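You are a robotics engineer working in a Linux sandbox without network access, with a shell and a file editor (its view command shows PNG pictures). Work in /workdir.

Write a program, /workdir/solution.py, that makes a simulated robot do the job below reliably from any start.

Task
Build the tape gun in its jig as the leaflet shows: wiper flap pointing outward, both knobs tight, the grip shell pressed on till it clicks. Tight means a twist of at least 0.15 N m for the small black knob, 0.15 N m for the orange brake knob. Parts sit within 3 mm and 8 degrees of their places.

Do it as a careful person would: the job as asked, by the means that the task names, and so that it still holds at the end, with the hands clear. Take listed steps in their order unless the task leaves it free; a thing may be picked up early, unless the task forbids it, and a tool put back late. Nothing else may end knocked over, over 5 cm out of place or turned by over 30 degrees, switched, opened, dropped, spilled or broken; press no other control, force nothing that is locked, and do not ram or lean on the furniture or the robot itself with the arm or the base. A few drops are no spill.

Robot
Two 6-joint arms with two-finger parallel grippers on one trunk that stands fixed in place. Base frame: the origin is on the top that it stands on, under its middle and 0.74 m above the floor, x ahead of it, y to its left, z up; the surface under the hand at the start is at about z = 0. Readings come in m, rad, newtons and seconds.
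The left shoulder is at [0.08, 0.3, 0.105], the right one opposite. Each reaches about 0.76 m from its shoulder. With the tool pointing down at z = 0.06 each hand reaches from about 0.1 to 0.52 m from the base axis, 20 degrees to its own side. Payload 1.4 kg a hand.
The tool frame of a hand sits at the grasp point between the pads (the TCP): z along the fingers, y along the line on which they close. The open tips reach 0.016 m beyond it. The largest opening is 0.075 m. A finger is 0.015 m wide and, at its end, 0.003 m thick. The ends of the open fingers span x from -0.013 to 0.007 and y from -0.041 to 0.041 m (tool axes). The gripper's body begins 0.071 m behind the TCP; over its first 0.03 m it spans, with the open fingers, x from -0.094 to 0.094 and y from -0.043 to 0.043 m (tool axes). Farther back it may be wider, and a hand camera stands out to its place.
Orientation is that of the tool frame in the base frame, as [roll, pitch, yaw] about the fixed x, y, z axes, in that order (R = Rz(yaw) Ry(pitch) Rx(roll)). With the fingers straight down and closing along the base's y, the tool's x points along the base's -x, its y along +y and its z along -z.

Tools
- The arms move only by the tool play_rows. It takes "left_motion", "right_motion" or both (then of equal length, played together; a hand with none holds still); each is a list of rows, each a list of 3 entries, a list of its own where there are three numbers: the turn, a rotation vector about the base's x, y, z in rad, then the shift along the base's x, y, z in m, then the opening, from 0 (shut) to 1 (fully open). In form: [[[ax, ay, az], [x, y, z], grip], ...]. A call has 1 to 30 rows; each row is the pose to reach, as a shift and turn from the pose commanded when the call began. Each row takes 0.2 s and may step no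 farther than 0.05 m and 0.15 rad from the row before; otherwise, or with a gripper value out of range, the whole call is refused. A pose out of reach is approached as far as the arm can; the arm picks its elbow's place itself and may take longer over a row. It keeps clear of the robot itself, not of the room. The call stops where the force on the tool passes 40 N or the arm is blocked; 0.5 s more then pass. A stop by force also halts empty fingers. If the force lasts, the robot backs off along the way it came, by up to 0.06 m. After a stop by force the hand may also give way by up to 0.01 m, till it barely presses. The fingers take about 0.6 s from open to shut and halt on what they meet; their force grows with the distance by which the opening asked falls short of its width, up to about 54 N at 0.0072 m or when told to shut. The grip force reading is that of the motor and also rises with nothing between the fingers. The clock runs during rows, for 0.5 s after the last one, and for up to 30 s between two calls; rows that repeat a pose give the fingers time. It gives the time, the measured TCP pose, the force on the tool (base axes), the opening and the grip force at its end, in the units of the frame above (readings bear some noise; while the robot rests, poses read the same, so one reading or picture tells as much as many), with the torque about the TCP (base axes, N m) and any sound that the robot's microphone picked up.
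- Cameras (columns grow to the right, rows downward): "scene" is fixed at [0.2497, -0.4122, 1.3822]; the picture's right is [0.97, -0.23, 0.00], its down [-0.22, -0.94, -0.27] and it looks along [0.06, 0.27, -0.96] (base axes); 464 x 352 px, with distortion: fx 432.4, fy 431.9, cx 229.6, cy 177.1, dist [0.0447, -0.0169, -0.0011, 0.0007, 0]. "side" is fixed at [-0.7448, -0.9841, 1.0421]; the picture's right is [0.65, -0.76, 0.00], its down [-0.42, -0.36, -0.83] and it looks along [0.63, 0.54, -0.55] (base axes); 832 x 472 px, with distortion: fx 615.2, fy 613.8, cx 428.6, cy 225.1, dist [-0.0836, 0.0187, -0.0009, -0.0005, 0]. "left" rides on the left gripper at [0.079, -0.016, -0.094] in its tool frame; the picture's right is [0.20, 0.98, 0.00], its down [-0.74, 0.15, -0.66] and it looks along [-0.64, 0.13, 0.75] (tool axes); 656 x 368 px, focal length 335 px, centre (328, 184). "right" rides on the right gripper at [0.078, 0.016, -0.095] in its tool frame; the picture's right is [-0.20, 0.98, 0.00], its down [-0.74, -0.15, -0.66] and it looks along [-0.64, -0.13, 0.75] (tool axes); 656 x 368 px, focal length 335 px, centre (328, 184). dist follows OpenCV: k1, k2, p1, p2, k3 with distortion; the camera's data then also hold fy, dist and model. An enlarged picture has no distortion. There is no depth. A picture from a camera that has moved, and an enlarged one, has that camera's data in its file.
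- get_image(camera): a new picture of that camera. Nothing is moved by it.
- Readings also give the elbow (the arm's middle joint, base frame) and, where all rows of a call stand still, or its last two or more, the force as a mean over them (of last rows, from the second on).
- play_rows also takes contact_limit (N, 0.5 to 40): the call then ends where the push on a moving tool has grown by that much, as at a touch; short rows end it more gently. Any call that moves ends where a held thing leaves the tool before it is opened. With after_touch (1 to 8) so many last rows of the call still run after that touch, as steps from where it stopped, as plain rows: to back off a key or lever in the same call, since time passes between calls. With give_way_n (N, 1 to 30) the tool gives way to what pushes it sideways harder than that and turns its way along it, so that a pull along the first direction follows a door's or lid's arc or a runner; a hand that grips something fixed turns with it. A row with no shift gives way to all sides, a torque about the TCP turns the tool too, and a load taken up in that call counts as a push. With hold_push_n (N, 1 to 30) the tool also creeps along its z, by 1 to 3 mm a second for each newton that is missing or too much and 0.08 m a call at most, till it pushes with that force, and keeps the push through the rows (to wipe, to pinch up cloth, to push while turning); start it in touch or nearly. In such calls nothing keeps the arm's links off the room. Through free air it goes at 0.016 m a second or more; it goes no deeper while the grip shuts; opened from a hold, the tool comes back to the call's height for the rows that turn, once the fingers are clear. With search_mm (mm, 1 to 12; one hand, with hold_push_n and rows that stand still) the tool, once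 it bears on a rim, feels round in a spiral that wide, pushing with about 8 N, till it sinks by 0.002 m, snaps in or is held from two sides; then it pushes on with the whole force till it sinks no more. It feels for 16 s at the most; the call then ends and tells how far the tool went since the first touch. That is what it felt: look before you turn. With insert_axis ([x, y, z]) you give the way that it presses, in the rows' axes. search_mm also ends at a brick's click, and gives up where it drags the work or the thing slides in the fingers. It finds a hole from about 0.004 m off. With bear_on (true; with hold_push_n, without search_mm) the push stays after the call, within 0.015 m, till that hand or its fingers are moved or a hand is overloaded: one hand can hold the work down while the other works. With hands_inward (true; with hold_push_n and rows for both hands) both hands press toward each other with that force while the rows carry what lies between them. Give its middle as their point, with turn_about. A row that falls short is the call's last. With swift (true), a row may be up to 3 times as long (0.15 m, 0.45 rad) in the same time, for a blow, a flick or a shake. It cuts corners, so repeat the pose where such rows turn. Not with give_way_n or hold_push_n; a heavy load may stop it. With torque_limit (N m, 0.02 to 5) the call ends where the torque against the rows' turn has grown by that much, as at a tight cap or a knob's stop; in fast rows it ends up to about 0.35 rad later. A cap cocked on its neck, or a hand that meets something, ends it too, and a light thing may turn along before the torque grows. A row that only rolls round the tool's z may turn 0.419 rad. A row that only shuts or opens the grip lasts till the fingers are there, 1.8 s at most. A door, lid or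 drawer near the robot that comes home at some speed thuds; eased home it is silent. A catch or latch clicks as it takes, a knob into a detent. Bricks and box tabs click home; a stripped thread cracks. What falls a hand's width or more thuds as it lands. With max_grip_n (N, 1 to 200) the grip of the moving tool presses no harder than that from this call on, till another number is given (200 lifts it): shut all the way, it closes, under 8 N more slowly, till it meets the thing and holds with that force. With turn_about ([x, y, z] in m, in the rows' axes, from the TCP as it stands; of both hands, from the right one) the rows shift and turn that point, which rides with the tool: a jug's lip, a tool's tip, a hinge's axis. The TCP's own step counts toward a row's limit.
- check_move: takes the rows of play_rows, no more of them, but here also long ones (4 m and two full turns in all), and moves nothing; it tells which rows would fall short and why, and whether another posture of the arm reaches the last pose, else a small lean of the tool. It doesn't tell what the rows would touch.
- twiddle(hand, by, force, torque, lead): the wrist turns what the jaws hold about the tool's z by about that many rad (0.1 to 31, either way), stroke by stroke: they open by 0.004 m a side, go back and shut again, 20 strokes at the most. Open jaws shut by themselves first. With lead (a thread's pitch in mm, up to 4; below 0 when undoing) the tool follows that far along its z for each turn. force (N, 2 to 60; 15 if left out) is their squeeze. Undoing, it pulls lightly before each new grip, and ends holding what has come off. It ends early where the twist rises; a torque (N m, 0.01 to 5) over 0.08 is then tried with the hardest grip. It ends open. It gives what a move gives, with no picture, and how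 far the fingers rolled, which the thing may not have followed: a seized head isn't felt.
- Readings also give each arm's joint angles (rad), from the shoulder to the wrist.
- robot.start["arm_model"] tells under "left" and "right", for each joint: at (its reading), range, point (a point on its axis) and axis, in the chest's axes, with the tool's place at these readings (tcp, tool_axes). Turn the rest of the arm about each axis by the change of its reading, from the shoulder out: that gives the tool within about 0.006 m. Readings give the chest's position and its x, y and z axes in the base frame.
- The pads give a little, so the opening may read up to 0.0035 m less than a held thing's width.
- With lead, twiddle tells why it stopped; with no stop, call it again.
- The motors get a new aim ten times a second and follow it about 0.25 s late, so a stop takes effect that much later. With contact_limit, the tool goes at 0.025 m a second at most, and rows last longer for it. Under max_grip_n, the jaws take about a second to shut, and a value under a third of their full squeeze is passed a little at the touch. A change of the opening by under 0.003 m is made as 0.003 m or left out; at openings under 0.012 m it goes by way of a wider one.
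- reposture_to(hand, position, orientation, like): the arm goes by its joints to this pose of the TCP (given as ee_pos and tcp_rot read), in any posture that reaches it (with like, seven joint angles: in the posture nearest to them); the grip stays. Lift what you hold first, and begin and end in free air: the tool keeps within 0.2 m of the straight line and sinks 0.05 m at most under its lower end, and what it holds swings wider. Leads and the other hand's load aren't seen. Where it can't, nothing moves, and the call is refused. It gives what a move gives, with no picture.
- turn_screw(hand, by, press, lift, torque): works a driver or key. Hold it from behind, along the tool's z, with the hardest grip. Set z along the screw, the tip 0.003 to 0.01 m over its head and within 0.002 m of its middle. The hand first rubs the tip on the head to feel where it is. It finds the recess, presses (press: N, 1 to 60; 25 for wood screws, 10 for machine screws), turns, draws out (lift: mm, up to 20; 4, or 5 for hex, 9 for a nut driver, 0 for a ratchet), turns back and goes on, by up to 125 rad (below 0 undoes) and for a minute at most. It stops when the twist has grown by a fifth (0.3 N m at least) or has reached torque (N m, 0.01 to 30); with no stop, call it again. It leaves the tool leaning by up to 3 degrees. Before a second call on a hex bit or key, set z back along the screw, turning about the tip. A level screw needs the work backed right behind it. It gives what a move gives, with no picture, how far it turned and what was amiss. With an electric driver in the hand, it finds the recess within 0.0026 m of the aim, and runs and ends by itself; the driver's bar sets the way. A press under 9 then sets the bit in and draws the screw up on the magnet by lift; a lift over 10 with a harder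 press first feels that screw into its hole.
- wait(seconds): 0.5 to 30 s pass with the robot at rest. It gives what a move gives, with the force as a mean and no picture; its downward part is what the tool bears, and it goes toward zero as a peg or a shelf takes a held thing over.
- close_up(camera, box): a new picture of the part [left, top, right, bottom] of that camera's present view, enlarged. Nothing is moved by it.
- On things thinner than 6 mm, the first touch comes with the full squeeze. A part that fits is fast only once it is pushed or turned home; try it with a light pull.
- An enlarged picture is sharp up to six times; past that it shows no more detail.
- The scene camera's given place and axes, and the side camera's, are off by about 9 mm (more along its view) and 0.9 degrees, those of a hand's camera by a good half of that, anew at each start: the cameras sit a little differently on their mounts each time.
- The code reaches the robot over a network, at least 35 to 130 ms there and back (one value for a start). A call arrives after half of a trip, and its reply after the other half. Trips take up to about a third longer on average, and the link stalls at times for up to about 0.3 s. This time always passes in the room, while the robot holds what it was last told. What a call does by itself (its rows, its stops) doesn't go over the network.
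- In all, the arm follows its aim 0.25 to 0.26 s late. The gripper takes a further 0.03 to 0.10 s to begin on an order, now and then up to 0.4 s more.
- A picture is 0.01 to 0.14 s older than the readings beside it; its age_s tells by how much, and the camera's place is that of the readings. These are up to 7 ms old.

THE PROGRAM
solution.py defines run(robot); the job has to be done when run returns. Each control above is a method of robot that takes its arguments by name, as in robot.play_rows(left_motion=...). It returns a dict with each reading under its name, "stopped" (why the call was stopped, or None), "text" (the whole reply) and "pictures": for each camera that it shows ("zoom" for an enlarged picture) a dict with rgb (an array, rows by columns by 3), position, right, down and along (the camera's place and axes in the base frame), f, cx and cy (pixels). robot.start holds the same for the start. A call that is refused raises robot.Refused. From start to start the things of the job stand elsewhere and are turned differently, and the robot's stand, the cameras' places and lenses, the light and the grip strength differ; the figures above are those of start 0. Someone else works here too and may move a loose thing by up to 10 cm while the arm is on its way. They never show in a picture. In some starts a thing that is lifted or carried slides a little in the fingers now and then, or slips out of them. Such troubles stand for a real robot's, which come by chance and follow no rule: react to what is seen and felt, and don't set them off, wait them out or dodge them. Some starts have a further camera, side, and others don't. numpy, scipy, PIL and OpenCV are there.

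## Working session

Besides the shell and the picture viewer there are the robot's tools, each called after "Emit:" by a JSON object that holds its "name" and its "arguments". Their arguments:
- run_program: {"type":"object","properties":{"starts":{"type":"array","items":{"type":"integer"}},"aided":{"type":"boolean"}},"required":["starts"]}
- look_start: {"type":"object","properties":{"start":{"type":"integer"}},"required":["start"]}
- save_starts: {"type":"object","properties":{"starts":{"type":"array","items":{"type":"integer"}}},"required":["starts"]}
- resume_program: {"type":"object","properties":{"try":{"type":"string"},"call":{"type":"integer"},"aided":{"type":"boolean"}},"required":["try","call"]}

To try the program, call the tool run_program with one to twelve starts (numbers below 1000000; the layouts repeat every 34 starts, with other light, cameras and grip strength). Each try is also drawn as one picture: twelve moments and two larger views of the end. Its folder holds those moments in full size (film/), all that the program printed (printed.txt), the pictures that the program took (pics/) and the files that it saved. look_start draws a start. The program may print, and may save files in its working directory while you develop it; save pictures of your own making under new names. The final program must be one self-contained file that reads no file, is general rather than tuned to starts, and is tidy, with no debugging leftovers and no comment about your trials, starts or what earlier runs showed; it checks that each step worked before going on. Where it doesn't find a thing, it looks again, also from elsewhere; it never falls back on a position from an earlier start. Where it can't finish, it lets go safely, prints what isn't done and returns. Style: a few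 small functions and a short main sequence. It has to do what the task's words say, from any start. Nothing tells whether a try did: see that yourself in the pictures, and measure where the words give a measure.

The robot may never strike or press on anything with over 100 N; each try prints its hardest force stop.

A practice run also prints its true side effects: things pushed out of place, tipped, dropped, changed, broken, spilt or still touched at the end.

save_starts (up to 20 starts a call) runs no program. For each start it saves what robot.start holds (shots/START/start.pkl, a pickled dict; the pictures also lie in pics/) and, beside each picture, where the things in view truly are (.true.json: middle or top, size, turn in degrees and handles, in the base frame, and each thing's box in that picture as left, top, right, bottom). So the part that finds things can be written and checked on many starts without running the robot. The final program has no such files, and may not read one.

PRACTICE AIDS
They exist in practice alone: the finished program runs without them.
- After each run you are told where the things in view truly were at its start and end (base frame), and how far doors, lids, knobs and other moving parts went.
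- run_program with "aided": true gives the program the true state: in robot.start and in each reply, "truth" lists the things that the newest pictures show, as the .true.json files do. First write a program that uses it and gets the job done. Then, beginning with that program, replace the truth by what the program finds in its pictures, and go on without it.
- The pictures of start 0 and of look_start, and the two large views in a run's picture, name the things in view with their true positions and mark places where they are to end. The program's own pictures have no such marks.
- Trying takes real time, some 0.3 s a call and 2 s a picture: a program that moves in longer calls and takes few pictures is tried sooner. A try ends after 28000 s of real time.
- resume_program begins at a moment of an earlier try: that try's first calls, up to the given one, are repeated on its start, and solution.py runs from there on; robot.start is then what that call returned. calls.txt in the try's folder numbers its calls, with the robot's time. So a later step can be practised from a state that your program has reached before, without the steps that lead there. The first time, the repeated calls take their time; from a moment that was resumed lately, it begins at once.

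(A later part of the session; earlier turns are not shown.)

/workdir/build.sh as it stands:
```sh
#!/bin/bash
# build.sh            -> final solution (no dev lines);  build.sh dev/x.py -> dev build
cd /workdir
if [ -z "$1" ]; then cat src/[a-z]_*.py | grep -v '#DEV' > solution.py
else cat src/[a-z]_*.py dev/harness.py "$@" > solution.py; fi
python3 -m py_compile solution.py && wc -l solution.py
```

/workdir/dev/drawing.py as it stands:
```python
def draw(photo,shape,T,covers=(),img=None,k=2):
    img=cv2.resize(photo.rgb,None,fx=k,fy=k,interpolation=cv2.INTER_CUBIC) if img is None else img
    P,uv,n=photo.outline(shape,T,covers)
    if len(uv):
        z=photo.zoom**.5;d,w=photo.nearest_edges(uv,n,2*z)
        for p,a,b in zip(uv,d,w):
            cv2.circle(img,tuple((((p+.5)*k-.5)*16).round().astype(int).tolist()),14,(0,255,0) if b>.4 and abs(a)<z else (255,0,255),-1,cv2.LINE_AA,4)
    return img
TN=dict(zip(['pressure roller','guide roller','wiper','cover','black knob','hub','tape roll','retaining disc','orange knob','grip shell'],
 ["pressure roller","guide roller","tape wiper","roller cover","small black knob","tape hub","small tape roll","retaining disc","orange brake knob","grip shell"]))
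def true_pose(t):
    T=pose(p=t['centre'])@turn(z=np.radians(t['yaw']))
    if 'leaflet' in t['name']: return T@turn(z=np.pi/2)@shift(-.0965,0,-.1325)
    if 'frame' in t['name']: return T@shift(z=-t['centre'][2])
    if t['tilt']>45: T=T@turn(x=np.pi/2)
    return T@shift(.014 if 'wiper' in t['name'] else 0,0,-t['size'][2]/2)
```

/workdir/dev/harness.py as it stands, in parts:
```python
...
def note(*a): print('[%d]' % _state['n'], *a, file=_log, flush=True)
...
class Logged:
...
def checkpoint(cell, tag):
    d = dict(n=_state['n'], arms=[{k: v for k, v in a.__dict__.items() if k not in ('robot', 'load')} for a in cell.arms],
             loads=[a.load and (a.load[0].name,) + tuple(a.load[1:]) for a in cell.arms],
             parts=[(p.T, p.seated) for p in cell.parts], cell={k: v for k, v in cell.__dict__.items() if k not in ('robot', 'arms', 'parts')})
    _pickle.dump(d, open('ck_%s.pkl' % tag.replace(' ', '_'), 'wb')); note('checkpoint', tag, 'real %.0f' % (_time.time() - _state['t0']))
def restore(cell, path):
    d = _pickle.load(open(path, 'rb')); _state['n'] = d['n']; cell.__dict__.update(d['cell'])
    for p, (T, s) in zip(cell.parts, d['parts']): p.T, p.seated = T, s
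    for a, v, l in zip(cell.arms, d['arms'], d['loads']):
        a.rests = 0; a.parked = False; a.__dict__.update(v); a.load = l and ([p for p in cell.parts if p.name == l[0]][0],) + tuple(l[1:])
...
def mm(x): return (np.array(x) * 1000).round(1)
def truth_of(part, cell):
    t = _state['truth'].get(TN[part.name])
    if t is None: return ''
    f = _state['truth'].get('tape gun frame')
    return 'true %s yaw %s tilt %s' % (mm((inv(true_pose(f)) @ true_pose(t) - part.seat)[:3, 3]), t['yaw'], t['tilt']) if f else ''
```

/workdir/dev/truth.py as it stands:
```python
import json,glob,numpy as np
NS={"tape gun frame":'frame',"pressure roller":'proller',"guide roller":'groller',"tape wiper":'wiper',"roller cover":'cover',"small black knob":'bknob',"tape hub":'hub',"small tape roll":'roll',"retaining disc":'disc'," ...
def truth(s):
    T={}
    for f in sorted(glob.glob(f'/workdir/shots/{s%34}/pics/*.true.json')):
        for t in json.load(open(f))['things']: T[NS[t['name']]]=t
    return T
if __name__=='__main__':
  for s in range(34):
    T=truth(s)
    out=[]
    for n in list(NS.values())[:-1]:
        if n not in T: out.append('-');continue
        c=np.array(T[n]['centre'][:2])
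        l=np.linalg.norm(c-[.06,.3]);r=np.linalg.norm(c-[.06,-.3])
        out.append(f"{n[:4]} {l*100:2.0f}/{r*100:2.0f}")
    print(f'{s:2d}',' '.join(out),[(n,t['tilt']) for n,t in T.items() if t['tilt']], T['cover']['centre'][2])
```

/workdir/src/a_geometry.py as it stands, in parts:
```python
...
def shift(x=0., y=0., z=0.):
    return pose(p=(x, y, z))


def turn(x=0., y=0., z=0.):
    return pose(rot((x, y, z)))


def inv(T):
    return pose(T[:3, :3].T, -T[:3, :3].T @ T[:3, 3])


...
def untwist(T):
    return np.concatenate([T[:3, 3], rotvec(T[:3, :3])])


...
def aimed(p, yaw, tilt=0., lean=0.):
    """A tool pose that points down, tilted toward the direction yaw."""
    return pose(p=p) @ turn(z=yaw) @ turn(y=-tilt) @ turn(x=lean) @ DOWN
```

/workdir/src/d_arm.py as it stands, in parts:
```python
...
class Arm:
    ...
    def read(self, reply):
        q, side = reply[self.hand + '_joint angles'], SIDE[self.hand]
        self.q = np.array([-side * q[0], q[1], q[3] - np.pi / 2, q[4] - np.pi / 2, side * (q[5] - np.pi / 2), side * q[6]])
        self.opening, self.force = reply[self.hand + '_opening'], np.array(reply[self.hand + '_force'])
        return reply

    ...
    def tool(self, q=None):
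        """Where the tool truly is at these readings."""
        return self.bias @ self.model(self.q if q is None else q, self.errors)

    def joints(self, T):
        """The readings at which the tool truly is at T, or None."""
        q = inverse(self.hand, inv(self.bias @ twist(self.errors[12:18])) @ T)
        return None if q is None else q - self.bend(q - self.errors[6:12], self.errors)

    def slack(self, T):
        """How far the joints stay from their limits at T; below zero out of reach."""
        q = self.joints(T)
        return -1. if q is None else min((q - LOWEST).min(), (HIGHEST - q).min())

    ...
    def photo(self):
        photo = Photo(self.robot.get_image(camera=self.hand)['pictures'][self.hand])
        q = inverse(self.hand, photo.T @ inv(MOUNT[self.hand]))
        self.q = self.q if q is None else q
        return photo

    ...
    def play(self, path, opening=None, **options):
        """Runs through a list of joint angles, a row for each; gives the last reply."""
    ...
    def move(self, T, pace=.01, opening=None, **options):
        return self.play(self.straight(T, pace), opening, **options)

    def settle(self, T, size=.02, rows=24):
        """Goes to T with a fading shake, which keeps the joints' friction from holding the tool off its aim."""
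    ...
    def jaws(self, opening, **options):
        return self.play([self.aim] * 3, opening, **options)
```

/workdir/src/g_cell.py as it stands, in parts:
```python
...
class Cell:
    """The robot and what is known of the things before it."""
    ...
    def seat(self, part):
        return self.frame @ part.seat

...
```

Emit:
{"name": "resume_program", "arguments": {"try": "014_start10", "call": 153, "aided": true}}

```text
start 10: the program ran to its end; ended at 511 s after 72 calls; force stops 0; side effects: gun nut is still touched; picture: runs/016_start10/film.png
truly, at the start (base frame, m): pressure roller middle [0.463, 0.324, 0.025], turned -163.0 degrees; guide roller middle [0.126, 0.015, 0.025], turned 43.0 degrees; tape wiper middle [0.453, 0.156, 0.025], turned -135.0 degrees; roller cover middle [0.329, 0.194, 0.019], turned -91.0 degrees; tape hub middle [0.432, 0.045, 0.026], turned 23.0 degrees; small tape roll middle [0.429, -0.188, 0.024], turned -99.0 degrees; retaining disc middle [0.21, -0.217, 0.007], turned 167.0 degrees; small black knob middle [0.128, 0.061, 0.008], turned 51.0 degrees; orange brake knob middle [0.467, -0.258, 0.008], turned -146.0 degrees; grip shell middle [0.467, -0.371, 0.008], turned 141.0 degrees; tape gun frame middle [0.294, -0.034, 0.053], turned 0.0 degrees; tape gun leaflet middle [0.629, -0.045, 0.133], turned -93.0 degrees
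truly, at the end (base frame, m): pressure roller middle [0.239, 0.004, 0.04], turned 161.0 degrees; guide roller middle [0.274, -0.008, 0.041], turned 73.0 degrees; tape wiper middle [0.22, 0.046, 0.04], turned 0.0 degrees; roller cover middle [0.253, 0.021, 0.071], turned 0.0 degrees; tape hub middle [0.432, 0.045, 0.026], turned 23.0 degrees; small tape roll middle [0.429, -0.188, 0.024], turned -99.0 degrees; retaining disc middle [0.21, -0.217, 0.007], turned 167.0 degrees; small black knob middle [0.268, 0.047, 0.089], turned -150.0 degrees; orange brake knob middle [0.467, -0.258, 0.008], turned -146.0 degrees; grip shell middle [0.467, -0.371, 0.008], turned 141.0 degrees; tape gun frame middle [0.294, -0.034, 0.054], turned 0.0 degrees; tape gun leaflet middle [0.629, -0.045, 0.133], turned -93.0 degrees
```

```bash
cd /workdir; cut -c1-170 runs/016_start10/log.txt | tail -n +9 | grep -v 'pre \|  at \|jig share'
```

```text
[169]    put [ 0.3 -0.1 -1.9  3.   9.   5.4] [0.5 1.1 7.5]
[172] cover right 0.9377696481199815 False
[179]    fit 3 cover share 0.91 n 808 d [-1.2  0.5  1. ]
[183]    settled [-0.4 -1.6 -0.2  3.4 -0.3  2.3] [-0.2 -0.4 -0.4]
[184]    shut 54.9 57.2 [-0.4 -1.4 -0.2  3.4 -0.3  6.3] [0.  1.2 1.2]
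[188]    fit 4 held share 0.81 n 694 d [-0.  -1.6  0.1  5.2  2.7  8.7]
[188]    off [-0.4 -0.6] tool [-0.1  0.4 -2.6  0.8 16.1 13.9] true [-1. -1. 29.] yaw -1.0 tilt 1
[191]    fit 6 held share 0.81 n 692 d [-0.   0.   0.   0.4 -0.1  0.1]
[191]    off [ 0.5 -1.8] tool [ 2.  -0.5  1.2  0.4  4.5  2.2] true [ 0. -2. 25.] yaw 0.0 tilt 1
[194]    fit 8 held share 0.82 n 692 d [ 0.   0.  -0.  -0.2 -0.1 -0.2]
[194]    off [-0.7 -0.1] tool [ 0.3  0.7  0.7 -2.9 -3.2  1.6] true [-1.  0. 25.] yaw 0.0 tilt 0
[194] checkpoint hover cover real 76
[195]    in [ -2.2   0.2 -12.5  -2.7   0.5  -3.6] 12.7 [-0.9 -1.1 -0.2]
[196]    down 0 [-1.  -0.1  0.2  6.5 -6.2 -3.7] -0.0 [-0.8 -1.6 -0.2]
[200] true [-1.  0. -0.] yaw 0.0 tilt 0
[200] checkpoint cover real 90
[207]    fit 10 black knob share 0.79 n 350 d [-1.8  1.8  6.6]
[211]    settled [-0.3 -0.8  0.4 -2.1  3.6  1.3] [-0.4  0.3 -1.5]
[212]    shut 21.8 57.0 [-0.8 -0.3  0.  -3.5  2.3  0.3] [ 0.1 -0.1  0. ]
[213]    travel lack 66
[217]    fit 11 held share 0.69 n 282 d [ -0.9  -0.9   2.5  -4.9 -28.    2.7]
[217]    off [-0.3 -1.3] tool [  1.7  -0.9  -3.9   1.1 -33.1  11.5] true [ 0.  0. 20.] yaw -151.0 tilt 0
[220]    fit 13 held share 0.70 n 282 d [ 0.  -0.   0.  -4.1 -1.5  1.7]
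[220]    off [-0.2  0.4] tool [ -0.    0.2   0.9 -11.6  -3.    0.1] true [ 1.  1. 15.] yaw -150.0 tilt 2
[220] checkpoint hover knob real 127
[221]    in [ 2.  -0.2 -8.5  7.5  0.8  0.1] 8.5 [ 2.3 -0.4  4.6]
[222]    down 0 [ 1.2 -0.1 -7.9 22.8 -1.  -5.2] 8.0 [0.4 0.3 7.6]
[223]    down 0.0045 [ 1.  -0.6 -8.2 19.4  4.3 -2.4] 8.2 [ 4.1 -1.8  5.7]
[224]    down 0.006 [ 0.8 -0.1 -8.3 18.8  2.4 -5.4] 8.3 [ 0.4 -0.9  3.9]
[225] true [0. 1. 6.] yaw -150.0 tilt 0
[225] checkpoint on knob real 160
```

```bash
cd /workdir; cat >> dev/harness.py <<'E'
def said(r): return [l for l in r['text'].split('\n') if not l.startswith(('left_', 'right_', 'chest'))]
E
cat > dev/x2.py <<'E'
def run(robot):
    robot=Logged(robot);cell=Cell(robot);restore(cell,'/workdir/runs/016_start10/ck_on_knob.pkl')
    arm=cell.arms[0];part=arm.load[0];note(arm.q,mm(arm.load[1][:3,3]))
    arm.settle(arm.tool(),.012,10)
    for k in range(4):
        r=arm.read(robot.twiddle(hand='left',by=31 if k else 3,force=15,torque=.25,lead=1))
        arm.photo();note(said(r),arm.q,mm(arm.tool()[:3,3]-cell.seat(part)[:3,3]),truth_of(part,cell),'real',_time.time()-_state['t0'])
E
./build.sh dev/x2.py
```

```text
1123 solution.py
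```

Emit:
{"name": "resume_program", "arguments": {"try": "016_start10", "call": 225, "aided": true}}

```text
start 10: the program ran to its end; ended at 730 s after 9 calls; force stops 0; side effects: none; picture: runs/017_start10/film.png
truly, at the start (base frame, m): pressure roller middle [0.463, 0.324, 0.025], turned -163.0 degrees; guide roller middle [0.126, 0.015, 0.025], turned 43.0 degrees; tape wiper middle [0.453, 0.156, 0.025], turned -135.0 degrees; roller cover middle [0.329, 0.194, 0.019], turned -91.0 degrees; tape hub middle [0.432, 0.045, 0.026], turned 23.0 degrees; small tape roll middle [0.429, -0.188, 0.024], turned -99.0 degrees; retaining disc middle [0.21, -0.217, 0.007], turned 167.0 degrees; small black knob middle [0.128, 0.061, 0.008], turned 51.0 degrees; orange brake knob middle [0.467, -0.258, 0.008], turned -146.0 degrees; grip shell middle [0.467, -0.371, 0.008], turned 141.0 degrees; tape gun frame middle [0.294, -0.034, 0.053], turned 0.0 degrees; tape gun leaflet middle [0.629, -0.045, 0.133], turned -93.0 degrees
truly, at the end (base frame, m): pressure roller middle [0.239, 0.004, 0.04], turned 161.0 degrees; guide roller middle [0.274, -0.008, 0.04], turned 74.0 degrees; tape wiper middle [0.22, 0.047, 0.04], turned 0.0 degrees; roller cover middle [0.254, 0.02, 0.071], turned 0.0 degrees; tape hub middle [0.432, 0.045, 0.026], turned 23.0 degrees; small tape roll middle [0.429, -0.188, 0.024], turned -99.0 degrees; retaining disc middle [0.21, -0.217, 0.007], turned 167.0 degrees; small black knob middle [0.268, 0.046, 0.088], turned -76.0 degrees; orange brake knob middle [0.467, -0.258, 0.008], turned -146.0 degrees; grip shell middle [0.467, -0.371, 0.008], turned 141.0 degrees; tape gun frame middle [0.294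, -0.034, 0.053], turned 0.0 degrees; tape gun leaflet middle [0.629, -0.045, 0.133], turned -93.0 degrees
```

```bash
cd /workdir; cut -c1-700 runs/017_start10/log.txt
```

```text
[225] [-0.712   0.2518  0.0592 -0.2965 -0.0821  1.246 ] [-0.7 -0.5 21.5]
[228] ['time_s: 522.0', 'fingers rolled: 3.002', 'strokes: 2'] [-0.9662  0.2353  0.0534 -0.2885 -0.0829 -1.4901] [ 3.8 -5.2 31.8] true [1. 0. 6.] yaw 38.0 tilt 0 real 173.79304480552673
[230] ['time_s: 586.3', 'fingers rolled: 2.566', 'strokes: 3'] [-0.9757  0.1495  0.1961 -0.3617 -0.0684 -1.7864] [-0.8 -0.8 23.2] true [0. 0. 5.] yaw -104.0 tilt 0 real 220.4075849056244
[232] ['time_s: 656.4', 'fingers rolled: 0.052', 'strokes: 3'] [-0.9693  0.102   0.2774 -0.4076 -0.066  -2.0516] [-1.8 -1.6 17.5] true [0. 0. 5.] yaw -96.0 tilt 0 real 276.55022740364075
[234] ['time_s: 729.6', 'fingers rolled: 0.052', 'strokes: 3'] [-0.992   0.1523  0.2183 -0.3947 -0.0621 -1.7132] [-4.3 -2.3 17. ] true [0. 0. 5.] yaw -76.0 tilt 0 real 350.88294672966003
```

```bash
cd /workdir; cat > dev/x2.py <<'E'
def run(robot):
    robot=Logged(robot);cell=Cell(robot);restore(cell,'/workdir/runs/016_start10/ck_on_knob.pkl')
    arm=cell.arms[0];part=arm.load[0]
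    G=aimed((0,0,.01),0,0)@shift(z=-.009)
    P=lambda a,z=0:shift(z=z)@cell.seat(part)@turn(z=a)@G
    yaw=lambda:np.arctan2(-arm.tool()[1,0],-arm.tool()[0,0])
    ok=[a for a in np.arange(-3.1,3.1,.05) if arm.slack(P(a))>.1];note(ok[0],ok[-1],len(ok),yaw(),'hi',arm.joints(P(ok[-1])),'lo',arm.joints(P(ok[0])))
    lo,hi=ok[0],ok[-1]
    def arc(a,b,z,pace): return [arm.joints(P(t,z)) for t in np.linspace(a,b,int(abs(b-a)/pace)+2)[1:]]
    arm.settle(arm.tool(),.012,10);arm.jaws(.034);a=yaw();arm.move(P(a,.001))
    for k in range(16):
        arm.play(arc(a,hi,.001,.14));arm.settle(P(hi,.001),.016,10);arm.jaws(0,max_grip_n=30);o=arm.opening
        r=arm.play(arc(hi,lo,.0005,.14),torque_limit=.2)
        a=yaw();m=r['left_moment'];arm.photo()
        note(k,'open',mm(o),'yaw %.2f..%.2f'%(hi,a),'m',m,'f',arm.force,mm(untwist(inv(P(a))@arm.tool())),truth_of(part,cell),said(r)[1:])
        if r['stopped']: checkpoint(cell,'stop%d'%k)
        if r['stopped'] and k>4: break
        arm.jaws(.034)
E
./build.sh dev/x2.py
```

```text
1134 solution.py
```

Emit:
{"name": "resume_program", "arguments": {"try": "016_start10", "call": 225, "aided": true}}

```text
start 10: the program ran to its end; ended at 698 s after 62 calls; force stops 0; side effects: gun nut is still touched; picture: runs/018_start10/film.png
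truly, at the start (base frame, m): pressure roller middle [0.463, 0.324, 0.025], turned -163.0 degrees; guide roller middle [0.126, 0.015, 0.025], turned 43.0 degrees; tape wiper middle [0.453, 0.156, 0.025], turned -135.0 degrees; roller cover middle [0.329, 0.194, 0.019], turned -91.0 degrees; tape hub middle [0.432, 0.045, 0.026], turned 23.0 degrees; small tape roll middle [0.429, -0.188, 0.024], turned -99.0 degrees; retaining disc middle [0.21, -0.217, 0.007], turned 167.0 degrees; small black knob middle [0.128, 0.061, 0.008], turned 51.0 degrees; orange brake knob middle [0.467, -0.258, 0.008], turned -146.0 degrees; grip shell middle [0.467, -0.371, 0.008], turned 141.0 degrees; tape gun frame middle [0.294, -0.034, 0.053], turned 0.0 degrees; tape gun leaflet middle [0.629, -0.045, 0.133], turned -93.0 degrees
truly, at the end (base frame, m): pressure roller middle [0.239, 0.004, 0.04], turned 161.0 degrees; guide roller middle [0.274, -0.009, 0.04], turned 74.0 degrees; tape wiper middle [0.22, 0.046, 0.04], turned 0.0 degrees; roller cover middle [0.254, 0.02, 0.071], turned 0.0 degrees; tape hub middle [0.432, 0.045, 0.026], turned 23.0 degrees; small tape roll middle [0.429, -0.188, 0.024], turned -99.0 degrees; retaining disc middle [0.21, -0.217, 0.007], turned 167.0 degrees; small black knob middle [0.268, 0.046, 0.083], turned -158.0 degrees; orange brake knob middle [0.467, -0.258, 0.008], turned -146.0 degrees; grip shell middle [0.467, -0.371, 0.008], turned 141.0 degrees; tape gun frame middle [0.294, -0.034, 0.053], turned 0.0 degrees; tape gun leaflet middle [0.629, -0.045, 0.133], turned -93.0 degrees
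```

```bash
cd /workdir; cut -c1-330 runs/018_start10/log.txt
```

```text
[225] -2.900000000000001 1.1999999999999846 83 0.5331667428143156 hi [-0.7316  0.1615  0.2047 -0.339  -0.0419  1.9317] lo [-0.9806  0.1649  0.1972 -0.3377 -0.043  -1.9193]
[233] 0 open 22.1 yaw 1.20..-2.89 m [0.06, 0.11, 0.03] f [ 4.1 -3.   1.9] [ 0.5  0.7 -1.2  0.  -0.4  2.1] true [0. 0. 5.] yaw -25.0 tilt 0 ["left joints allow a turn about the tool's z of: [0.0, -4.189]"]
[239] 1 open 22.1 yaw 1.20..-2.90 m [0.09, 0.18, 0.11] f [ 2.9 -2.4  1.7] [-0.1  0.6 -1.3  1.8  2.  -1. ] true [0. 0. 5.] yaw 100.0 tilt 0 ["left joints allow a turn about the tool's z of: [0.0, -4.189]"]
[245] 2 open 22.4 yaw 1.20..-2.89 m [-0.03, 0.04, 0.04] f [ 2.3 -2.2  0.7] [0.4 0.8 0.  5.  1.4 1.8] true [0. 0. 4.] yaw -134.0 tilt 0 ["left joints allow a turn about the tool's z of: [0.0, -4.189]"]
[251] 3 open 22.1 yaw 1.20..-2.89 m [-0.02, 0.07, 0.04] f [ 1.7 -1.5  0.3] [-0.1  0.7 -1.2 -0.2  3.3 -1.8] true [0. 0. 3.] yaw -7.0 tilt 0 ["left joints allow a turn about the tool's z of: [0.0, -4.189]"]
[257] 4 open 21.8 yaw 1.20..-2.89 m [-0.14, 0.02, 0.05] f [ 1.9 -2.7  0.5] [ 0.4  0.2 -0.1  1.6  2.2  1.4] true [0. 0. 3.] yaw 119.0 tilt 0 ["left joints allow a turn about the tool's z of: [0.0, -4.189]"]
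[263] 5 open 21.8 yaw 1.20..-2.89 m [-0.07, 0.05, 0.06] f [-0.8  1.  -0.6] [ 0.2  0.1  0.6  9.3 -2.9  2.1] true [0. 0. 2.] yaw -117.0 tilt 0 ["left joints allow a turn about the tool's z of: [0.0, -4.189]"]
[269] 6 open 22.1 yaw 1.20..-2.89 m [-0.01, 0.1, 0.06] f [ 1.4 -2.5  2.3] [ 0.4  0.7 -1.2  2.7 -0.6  0.2] true [0. 0. 2.] yaw 8.0 tilt 0 ["left joints allow a turn about the tool's z of: [0.0, -4.189]"]
[275] 7 open 22.1 yaw 1.20..-2.89 m [-0.11, 0.11, 0.11] f [ 1.9 -1.7  0.8] [-0.3  1.3 -0.4  2.2 -2.1 -1.4] true [0. 0. 1.] yaw 134.0 tilt 0 ["left joints allow a turn about the tool's z of: [0.0, -4.189]"]
[281] 8 open 22.1 yaw 1.20..-2.89 m [-0.03, 0.11, 0.01] f [ 2.2 -1.7  0.3] [-0.3  0.6 -0.   4.7 -0.6  3. ] true [0. 0. 0.] yaw -100.0 tilt 0 ["left joints allow a turn about the tool's z of: [0.0, -4.189]"]
[286]    stopped: stopped in row 9 (left hand): the torque grew by the amount asked; the commanded pose is now the measured one
[287] 9 open 21.8 yaw 1.20..0.13 m [-0.02, -0.04, -0.05] f [ 1.  -1.6  0.6] [-1.2 -0.4 -0.5  6.4  2.8  0.6] true [0. 0. 0.] yaw -158.0 tilt 0 ["left joints allow a turn about the tool's z of: [3.142, -1.047]", 'stopped in row 9 (left hand): the torque grew by the amount asked; the commanded pose is now the measured one']
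[287] checkpoint stop9 real 210
```

```bash
cd /workdir; ls; wc -l src/*.py dev/*.py; cat build.sh; cat src/a_geometry.py
```

```text
__pycache__
build.sh
ck
dev
pics
runs
shots
solution.py
src
start0
view
  144 src/a_geometry.py
  199 src/b_shapes.py
   94 src/c_vision.py
  153 src/d_arm.py
   85 src/e_parts.py
  248 src/g_cell.py
  140 src/h_steps.py
   28 dev/bundle.py
   16 dev/drawing.py
    5 dev/edit.py
   31 dev/exp1.py
   39 dev/exp2.py
   26 dev/exp3.py
   24 dev/exp4.py
   31 dev/fingerfit.py
   53 dev/harness.py
   34 dev/jigmodel.py
   43 dev/kin.py
   25 dev/kin0.py
   46 dev/kincal.py
    7 dev/lib.py
   13 dev/logger.py
   12 dev/mont.py
    9 dev/offline.py
   64 dev/partfit.py
   10 dev/t.py
   10 dev/table.py
   17 dev/truth.py
   21 dev/util.py
  140 dev/vis.py
    7 dev/x1.py
   18 dev/x2.py
 1792 total
#!/bin/bash
# build.sh            -> final solution (no dev lines);  build.sh dev/x.py -> dev build
cd /workdir
if [ -z "$1" ]; then cat src/[a-z]_*.py | grep -v '#DEV' > solution.py
else cat src/[a-z]_*.py dev/harness.py "$@" > solution.py; fi
python3 -m py_compile solution.py && wc -l solution.py
"""Builds the tape gun in its jig.

The scene camera finds the things. Each arm calibrates itself on the jig with its hand camera, and
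each part is measured on the table and again in the fingers before it goes on its post.
Poses are 4 x 4 matrices in a world that is tied to the jig, with the table at z = 0.
"""
from collections import namedtuple

import cv2
import numpy as np
from scipy.spatial import ConvexHull
from scipy.spatial.transform import Rotation


class Trouble(Exception):
    """A step went wrong and may be tried anew."""


# ---------------------------------------------------------------- geometry

def rot(vector):
    return cv2.Rodrigues(np.array(vector, float))[0]


def rotvec(R):
    v = np.array([R[2, 1] - R[1, 2], R[0, 2] - R[2, 0], R[1, 0] - R[0, 1]]) / 2
    sin, cos = np.linalg.norm(v), (np.trace(R) - 1) / 2
    return v * np.arctan2(sin, cos) / max(sin, 1e-12) if cos > -.9 else Rotation.from_matrix(R).as_rotvec()


def pose(R=np.eye(3), p=(0, 0, 0)):
    T = np.eye(4)
    T[:3, :3], T[:3, 3] = R, p
    return T


def shift(x=0., y=0., z=0.):
    return pose(p=(x, y, z))


def turn(x=0., y=0., z=0.):
    return pose(rot((x, y, z)))


def inv(T):
    return pose(T[:3, :3].T, -T[:3, :3].T @ T[:3, 3])


def apply(T, points):
    return points @ T[:3, :3].T + T[:3, 3]


def twist(x):
    return pose(rot(x[3:]), x[:3])


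def untwist(T):
    return np.concatenate([T[:3, 3], rotvec(T[:3, :3])])


def adjoint(T):
    R = T[:3, :3]
    return np.block([[R, np.cross(T[:3, 3], R.T).T], [np.zeros((3, 3)), R]])


def weights(*sigmas):
    return np.diag(1 / np.array(sigmas) ** 2)


def distance(A, B):
    return np.linalg.norm(A[:3, 3] - B[:3, 3])


def angle(A, B):
    return np.linalg.norm(rotvec(A[:3, :3].T @ B[:3, :3]))


def circle(x, y, r, n=24):
    a = np.arange(n) * 2 * np.pi / n
    return np.c_[x + r * np.cos(a), y + r * np.sin(a)]


def rect(x0, x1, y0, y1):
    return np.array([[x0, y0], [x1, y0], [x1, y1], [x0, y1]], float)


def at(outline, z):
    return np.c_[outline, np.full(len(outline), z)]


# ---------------------------------------------------------------- kinematics

SIDE = {'left': 1, 'right': -1}
DOWN = pose(np.diag([-1., 1, -1]))
PIVOTS = np.array([[0, 0, 0], [.02, 0, .105], [.02, 0, .369], [.265, 0, .429], [.265, 0, .355], [.265, 0, .355]])
AXES = np.array([[0, 0, 1.], [0, 1, 0], [0, 1, 0], [0, 1, 0], [1, 0, 0], [0, 0, 1]])
LOWEST = np.array([-2.58, -1.535, -1.535, -3.106, -1.535, -2.059])
HIGHEST = np.array([2.58, 2.059, 1.483, -.035, 1.535, 2.059])
MOUNT = {'left': twist([.0778, -.0162, -.0949, -.5996, -.4877, 1.3037]),
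         'right': twist([.0779, .016, -.0959, -.5149, -.6324, 1.6898])}


def foot(hand):
    return np.array([.06, .3 * SIDE[hand], 0])


def forward(hand, q):
    R, p = np.eye(3), foot(hand)
    for pivot, axis, a in zip(PIVOTS, AXES, q):
        turned = R @ rot(axis * a)
        R, p = turned, p + (R - turned) @ pivot
    return pose(R @ DOWN[:3, :3], p + R @ (.221, 0, .1888))


def inverse(hand, T):
    """The six joint angles for a tool pose, or None beyond the arm's length."""
    x, z = T[:3, 0], T[:3, 2]
    v = T[:3, 3] - .1662 * z - .044 * x - foot(hand) - (0, 0, .105)
    q1 = np.arctan2(v[1], v[0])
    back = rot((0, 0, -q1))
    v, x, z = back @ v, back @ x, back @ z
    q5, pitch = np.arcsin(min(1, max(-1, z[1]))), np.arctan2(-z[0], -z[2])
    r, h = v[0] - .02 + .074 * np.sin(pitch), v[2] + .074 * np.cos(pitch)
    a, b, d = .264, np.hypot(.245, .06), np.hypot(r, h)
    if not .05 < d < a + b - .006:
        return None
    q2 = np.arctan2(r, h) - np.arccos((a * a + d * d - b * b) / (2 * a * d))
    q3 = np.pi - np.arccos((a * a + b * b - d * d) / (2 * a * b)) - np.arctan2(.245, .06)
    x = -(rot((0, pitch, 0)) @ rot((q5, 0, 0))).T @ x
    return np.array([q1, q2, q3, pitch - q2 - q3, q5, np.arctan2(x[1], x[0])])


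def gravity(q):
    """The torques that the arm's weight puts on its joints."""
    wrist = -1.49 * np.sin(q[1] + q[2] + q[3])
    elbow = wrist + 4.48 * np.cos(q[1] + q[2]) + 1.3 * np.sin(q[1] + q[2])
    return np.array([0, elbow + 7.68 * np.sin(q[1]), elbow, wrist, 0, 0])


def aimed(p, yaw, tilt=0., lean=0.):
    """A tool pose that points down, tilted toward the direction yaw."""
    return pose(p=p) @ turn(z=yaw) @ turn(y=-tilt) @ turn(x=lean) @ DOWN
```

```bash
cd /workdir; cat src/b_shapes.py
```

```text
# ---------------------------------------------------------------- shapes

class Shape:
    """Convex solids, painted patches and the edges by which they are known. Built in mm, used in m."""

    def __init__(self, step=1.):
        self.step = step
        self.points, self.tangents, self.walls = np.zeros((0, 3)), np.zeros((0, 3)), np.zeros((0, 4))
        self.solids, self.planes, self.patches = [], [], []

    def edge(self, points, tangents):
        self.points = np.vstack([self.points, points / 1000])
        self.tangents = np.vstack([self.tangents, np.broadcast_to(tangents, points.shape)])
        return self

    def line(self, *corners):
        for a, b in zip(np.array(corners, float), np.array(corners[1:], float)):
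            length = np.linalg.norm(b - a)
            n = max(1, round(length / self.step))
            self.edge(a + np.outer((np.arange(n) + .5) / n, b - a), (b - a) / length)
        return self

    def loop(self, outline, z):
        return self.line(*at(outline, z), (*outline[0], z))

    def ring(self, x, y, r, z):
        u = circle(0, 0, 1, max(10, round(2 * np.pi * r / self.step)))
        return self.edge(at(u * r + (x, y), z), at(u @ [[0, 1], [-1, 0]], 0))

    def hull(self, corners):
        self.solids.append(np.array(corners, float) / 1000)
        self.planes.append(np.unique(ConvexHull(self.solids[-1]).equations.round(7), axis=0))
        return self

    def block(self, outline, z0, z1):
        return self.hull(np.r_[at(outline, z0), at(outline, z1)])

    def prism(self, outline, z0, z1):
        for x, y in outline:
            self.line((x, y, z0), (x, y, z1))
        return self.loop(outline, z0).loop(outline, z1).block(outline, z0, z1)

    def cylinder(self, x, y, r, z0, z1, rims=()):
        n = max(1, round((z1 - z0) / self.step))
        self.walls = np.vstack([self.walls, [np.array([x, y, z0 + (z1 - z0) * (i + .5) / n, r]) / 1000 for i in range(n)]])
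        for z in rims:
            self.ring(x, y, r, z)
        return self.block(circle(x, y, r, 16), z0, z1)

    def paint(self, outline, z, colour):
        self.patches.append((at(outline, z) / 1000, colour))
        return self

    def join(self, other):
        self.edge(other.points * 1000, other.tangents)
        self.walls = np.vstack([self.walls, other.walls])
        self.solids, self.planes = self.solids + other.solids, self.planes + other.planes
        return self

    def edges(self, eye):
        """Edge points and their directions, with the outlines that round walls show to this eye."""
        v = eye[:2] - self.walls[:, :2]
        toward = np.arctan2(v[:, 1], v[:, 0])
        aside = np.arccos(np.minimum(self.walls[:, 3] / np.maximum(np.linalg.norm(v, axis=1), 1e-9), 1))
        sides = [self.walls[:, :3] + self.walls[:, 3:] * np.c_[np.cos(a), np.sin(a), 0 * a]
                 for a in (toward + aside, toward - aside)]
        return np.vstack([self.points, *sides]), np.vstack([self.tangents, np.tile([0, 0, 1.], (2 * len(v), 1))])

    def hides(self, points, eye, grow=-.00025):
        hidden = np.zeros(len(points), bool)
        for planes in self.planes:
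            near, far = points @ planes[:, :3].T + planes[:, 3] - grow, planes[:, :3] @ eye + planes[:, 3] - grow
            t = near / np.where(near == far, 1e-12, near - far)
            enter = np.where(near > 0, np.where(far > 0, 2, t), 0).max(1)
            hidden |= enter < np.where((near <= 0) & (far > 0), t, 1).min(1)
        return hidden

    def contains(self, points, grow=0.):
        return np.any([(points @ p[:, :3].T + p[:, 3]).max(1) < grow for p in self.planes], axis=0)

    def skin(self, spacing):
        """Points spread over the surface."""
        points = []
        for corners in self.solids:
            for triangle in corners[ConvexHull(corners).simplices]:
                n = int(np.ptp(triangle, axis=0).max() / spacing * 2) + 1
                points.append(np.array([(i, j, n - i - j) for i in range(n + 1) for j in range(n + 1 - i)]) / n @ triangle)
        points = np.vstack(points)
        first = np.unique(np.round(points / spacing), axis=0, return_index=True)[1]
        return np.vstack([points[first], *self.solids])


def finger_shape(opening, sides=(-1, 1)):
    shape = Shape(1.5)
    sections = [(15, -7.5, 6.2, 2.6), (-14, -27.5, 6.6, 7.1), (-40, -47, 7, 17.5), (-68, -94, 8, 25)]
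    outline = [(7, 17.45, -40), (6.5, 7.07, -13.8), (6.17, 2.31, 13.9), (5.16, -.13, 14), (-7, 0, 13.9), (-37, 0, -27)]
    for side in sides:
        shape.line(*[(x, side * (y + opening * 500), z) for x, y, z in outline])
        for pair in zip(sections, sections[1:]):
            shape.hull(np.vstack([at(rect(x0, x1, side * opening * 500, side * (y + opening * 500)), z) for z, x0, x1, y in pair]))
    return shape


def palm_shape(hand):
    y = -16 * SIDE[hand]
    shape = Shape().block(rect(-94, 10, -50, 50), -215, -68).block(rect(62, 104, y - 22, y + 22), -125, -80)
    return shape.hull(np.r_[at(rect(70, 100, y - 10, y + 10), -110), at(rect(-10, 20, -12, 12), -165)])


def base_shape():
    shape = Shape(4.5).loop(rect(-93.4, 95.3, -115.4, 118.6), 11.5).block(rect(-93.4, 95.3, -115.4, 118.6), 0, 11.5)
    shape.step = 3.
    for x, y in (79.3, 62), (5.8, 105.6), (-39.2, 105.7), (.7, 6.6), (-44.2, 6.5), (-79.7, 58.2), (-79.5, 36.2):
        shape.ring(x, y, 4.6, 16.9).block(circle(x, y, 4.6, 12), 11.5, 16.9)
    for x, y in rect(-84.2, 85.6, -106, 110):
        shape.ring(x, y, 3.2, 12.5)
    return shape


def frame_shape():
    plate = np.array([(74, 84), (74, 39), (56, 12), (-62, 12), (-74, 24), (-74, 90), (-64, 100), (58, 100)])
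    shape = Shape(2.).loop(plate, 15).block(plate, 11.5, 15)
    shape.cylinder(41, 66, 3.86, 15, 92, [15]).ring(41, 66, 3, 94)
    shape.cylinder(-26, 80, 5.86, 15, 66.9, [15, 66.9]).cylinder(-26, 80, 2.95, 66.9, 86.5).ring(-26, 80, 2, 88.3)
    shape.prism(rect(-62.8, -57.2, 77.2, 82.8), 15, 66.8)
    for x, y in (-54, 38), (-20, 26):
        shape.cylinder(x, y, 3.7, 15, 66.5, [15, 66.5]).cylinder(x, y, 2.3, 66.5, 74)
    shape.step = 3.
    shape.prism(rect(21.9, 49.8, -98.7, 4.8), 25.6, 39).prism(rect(18.9, 53, 4.8, 16.1), 11.5, 55.1)
    for y in -18, -78:
        shape.cylinder(36, y, 2.85, 39, 44.7, [39, 44.7])
    return shape.block(rect(20, 52, -100, 5), 11.5, 25)


def leaflet_shape():
    shape = Shape(6.).line((0, -210, 0), (0, 210, 0), (134, 210, 265), (134, -210, 265), (0, -210, 0))
    for x in range(0, 134, 8):
        shape.block(rect(x, 195, -210, 210), 0, min(265, 2 * x + 16))
    return shape


def roller_shape(r):
    shape = Shape().cylinder(0, 0, r, .7, 49.3, [.7, 49.3]).ring(0, 0, r - .7, 50).ring(0, 0, 5, 50).ring(0, 0, 4.3, 49.3)
    return shape.paint(circle(0, 0, 4.3), 50, 'black')


def wiper_shape():
    shape = Shape().prism(rect(-8, 8, -8, 8), 0, 50).prism(rect(-35.9, -8, -1, 1), .5, 49.5)
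    return shape.loop(rect(-3.7, 3.7, -3.7, 3.7), 50).loop(rect(-3.7, 3.7, -3.7, 3.7), 0)


def cover_shape():
    shape = Shape().prism(rect(-28, 28, -38, 38), 0, 8)
    for x, y, r in (14, 26, 3.65), (20, -28, 3.06), (-14, -16, 3.06):
        shape.ring(x, y, r, 8).paint(circle(x, y, r), 8, 'black')
    return shape


def hub_shape():
    shape = Shape().cylinder(0, 0, 27, .5, 3.7, [.7, 3.5]).cylinder(0, 0, 18.24, 3.7, 51.3, [51])
    return shape.ring(0, 0, 4.53, 51.1).paint(circle(0, 0, 4.5), 52, 'black')


def roll_shape():
    shape = Shape().cylinder(0, 0, 29, .3, 47.3, [.5, 47.1]).ring(0, 0, 18.86, 47.8).ring(0, 0, 21.2, 47.8)
    return shape.paint(circle(0, 0, 21.2), 48, None)


def disc_shape():
    shape = Shape().cylinder(0, 0, 26, .3, 3, [.7, 2.8]).cylinder(0, 0, 10.93, 3, 12.5, [12.4])
    return shape.ring(0, 0, 4.5, 12.6).paint(circle(0, 0, 4.5), 13, None)


def knob_shape(inner, outer, brass, bore):
    a = np.arange(48) * np.pi / 24
    lobes = circle(0, 0, 1, 48) * ((inner + outer) / 2 + (outer - inner) / 2 * np.cos(6 * a))[:, None]
    shape = Shape().loop(lobes, 5).loop(lobes, 14.8).block(circle(0, 0, inner, 12), 5, 15).block(circle(0, 0, brass, 12), 0, 5)
    shape.ring(0, 0, brass, 16).ring(0, 0, bore, 15.2)
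    return shape.paint(circle(0, 0, brass), 16, 'yellow').paint(circle(0, 0, bore + .4), 16, 'black')


def shell_shape():
    shape = Shape().loop(rect(-13.7, 13.7, -49.2, 49.2), 15).block(rect(-14, 14, -49.5, 49.5), 0, 15.2)
    for y in range(-36, 37, 12):
        shape.loop(rect(-10.1, 10.1, y - 2, y + 2), 16).paint(rect(-10.1, 10.1, y - 2, y + 2), 16, 'green')
    return shape


BASE, FRAME, LEAFLET = base_shape(), frame_shape(), leaflet_shape()
JIG = Shape().join(BASE).join(FRAME)
FINGER = finger_shape(0, [1]).skin(.0045)
PALM = {hand: palm_shape(hand).skin(.011) for hand in SIDE}


def hand_points(hand, opening):
    finger = FINGER + (0, opening / 2, 0)
    return np.vstack([finger, finger * (1, -1, 1), PALM[hand]])
```

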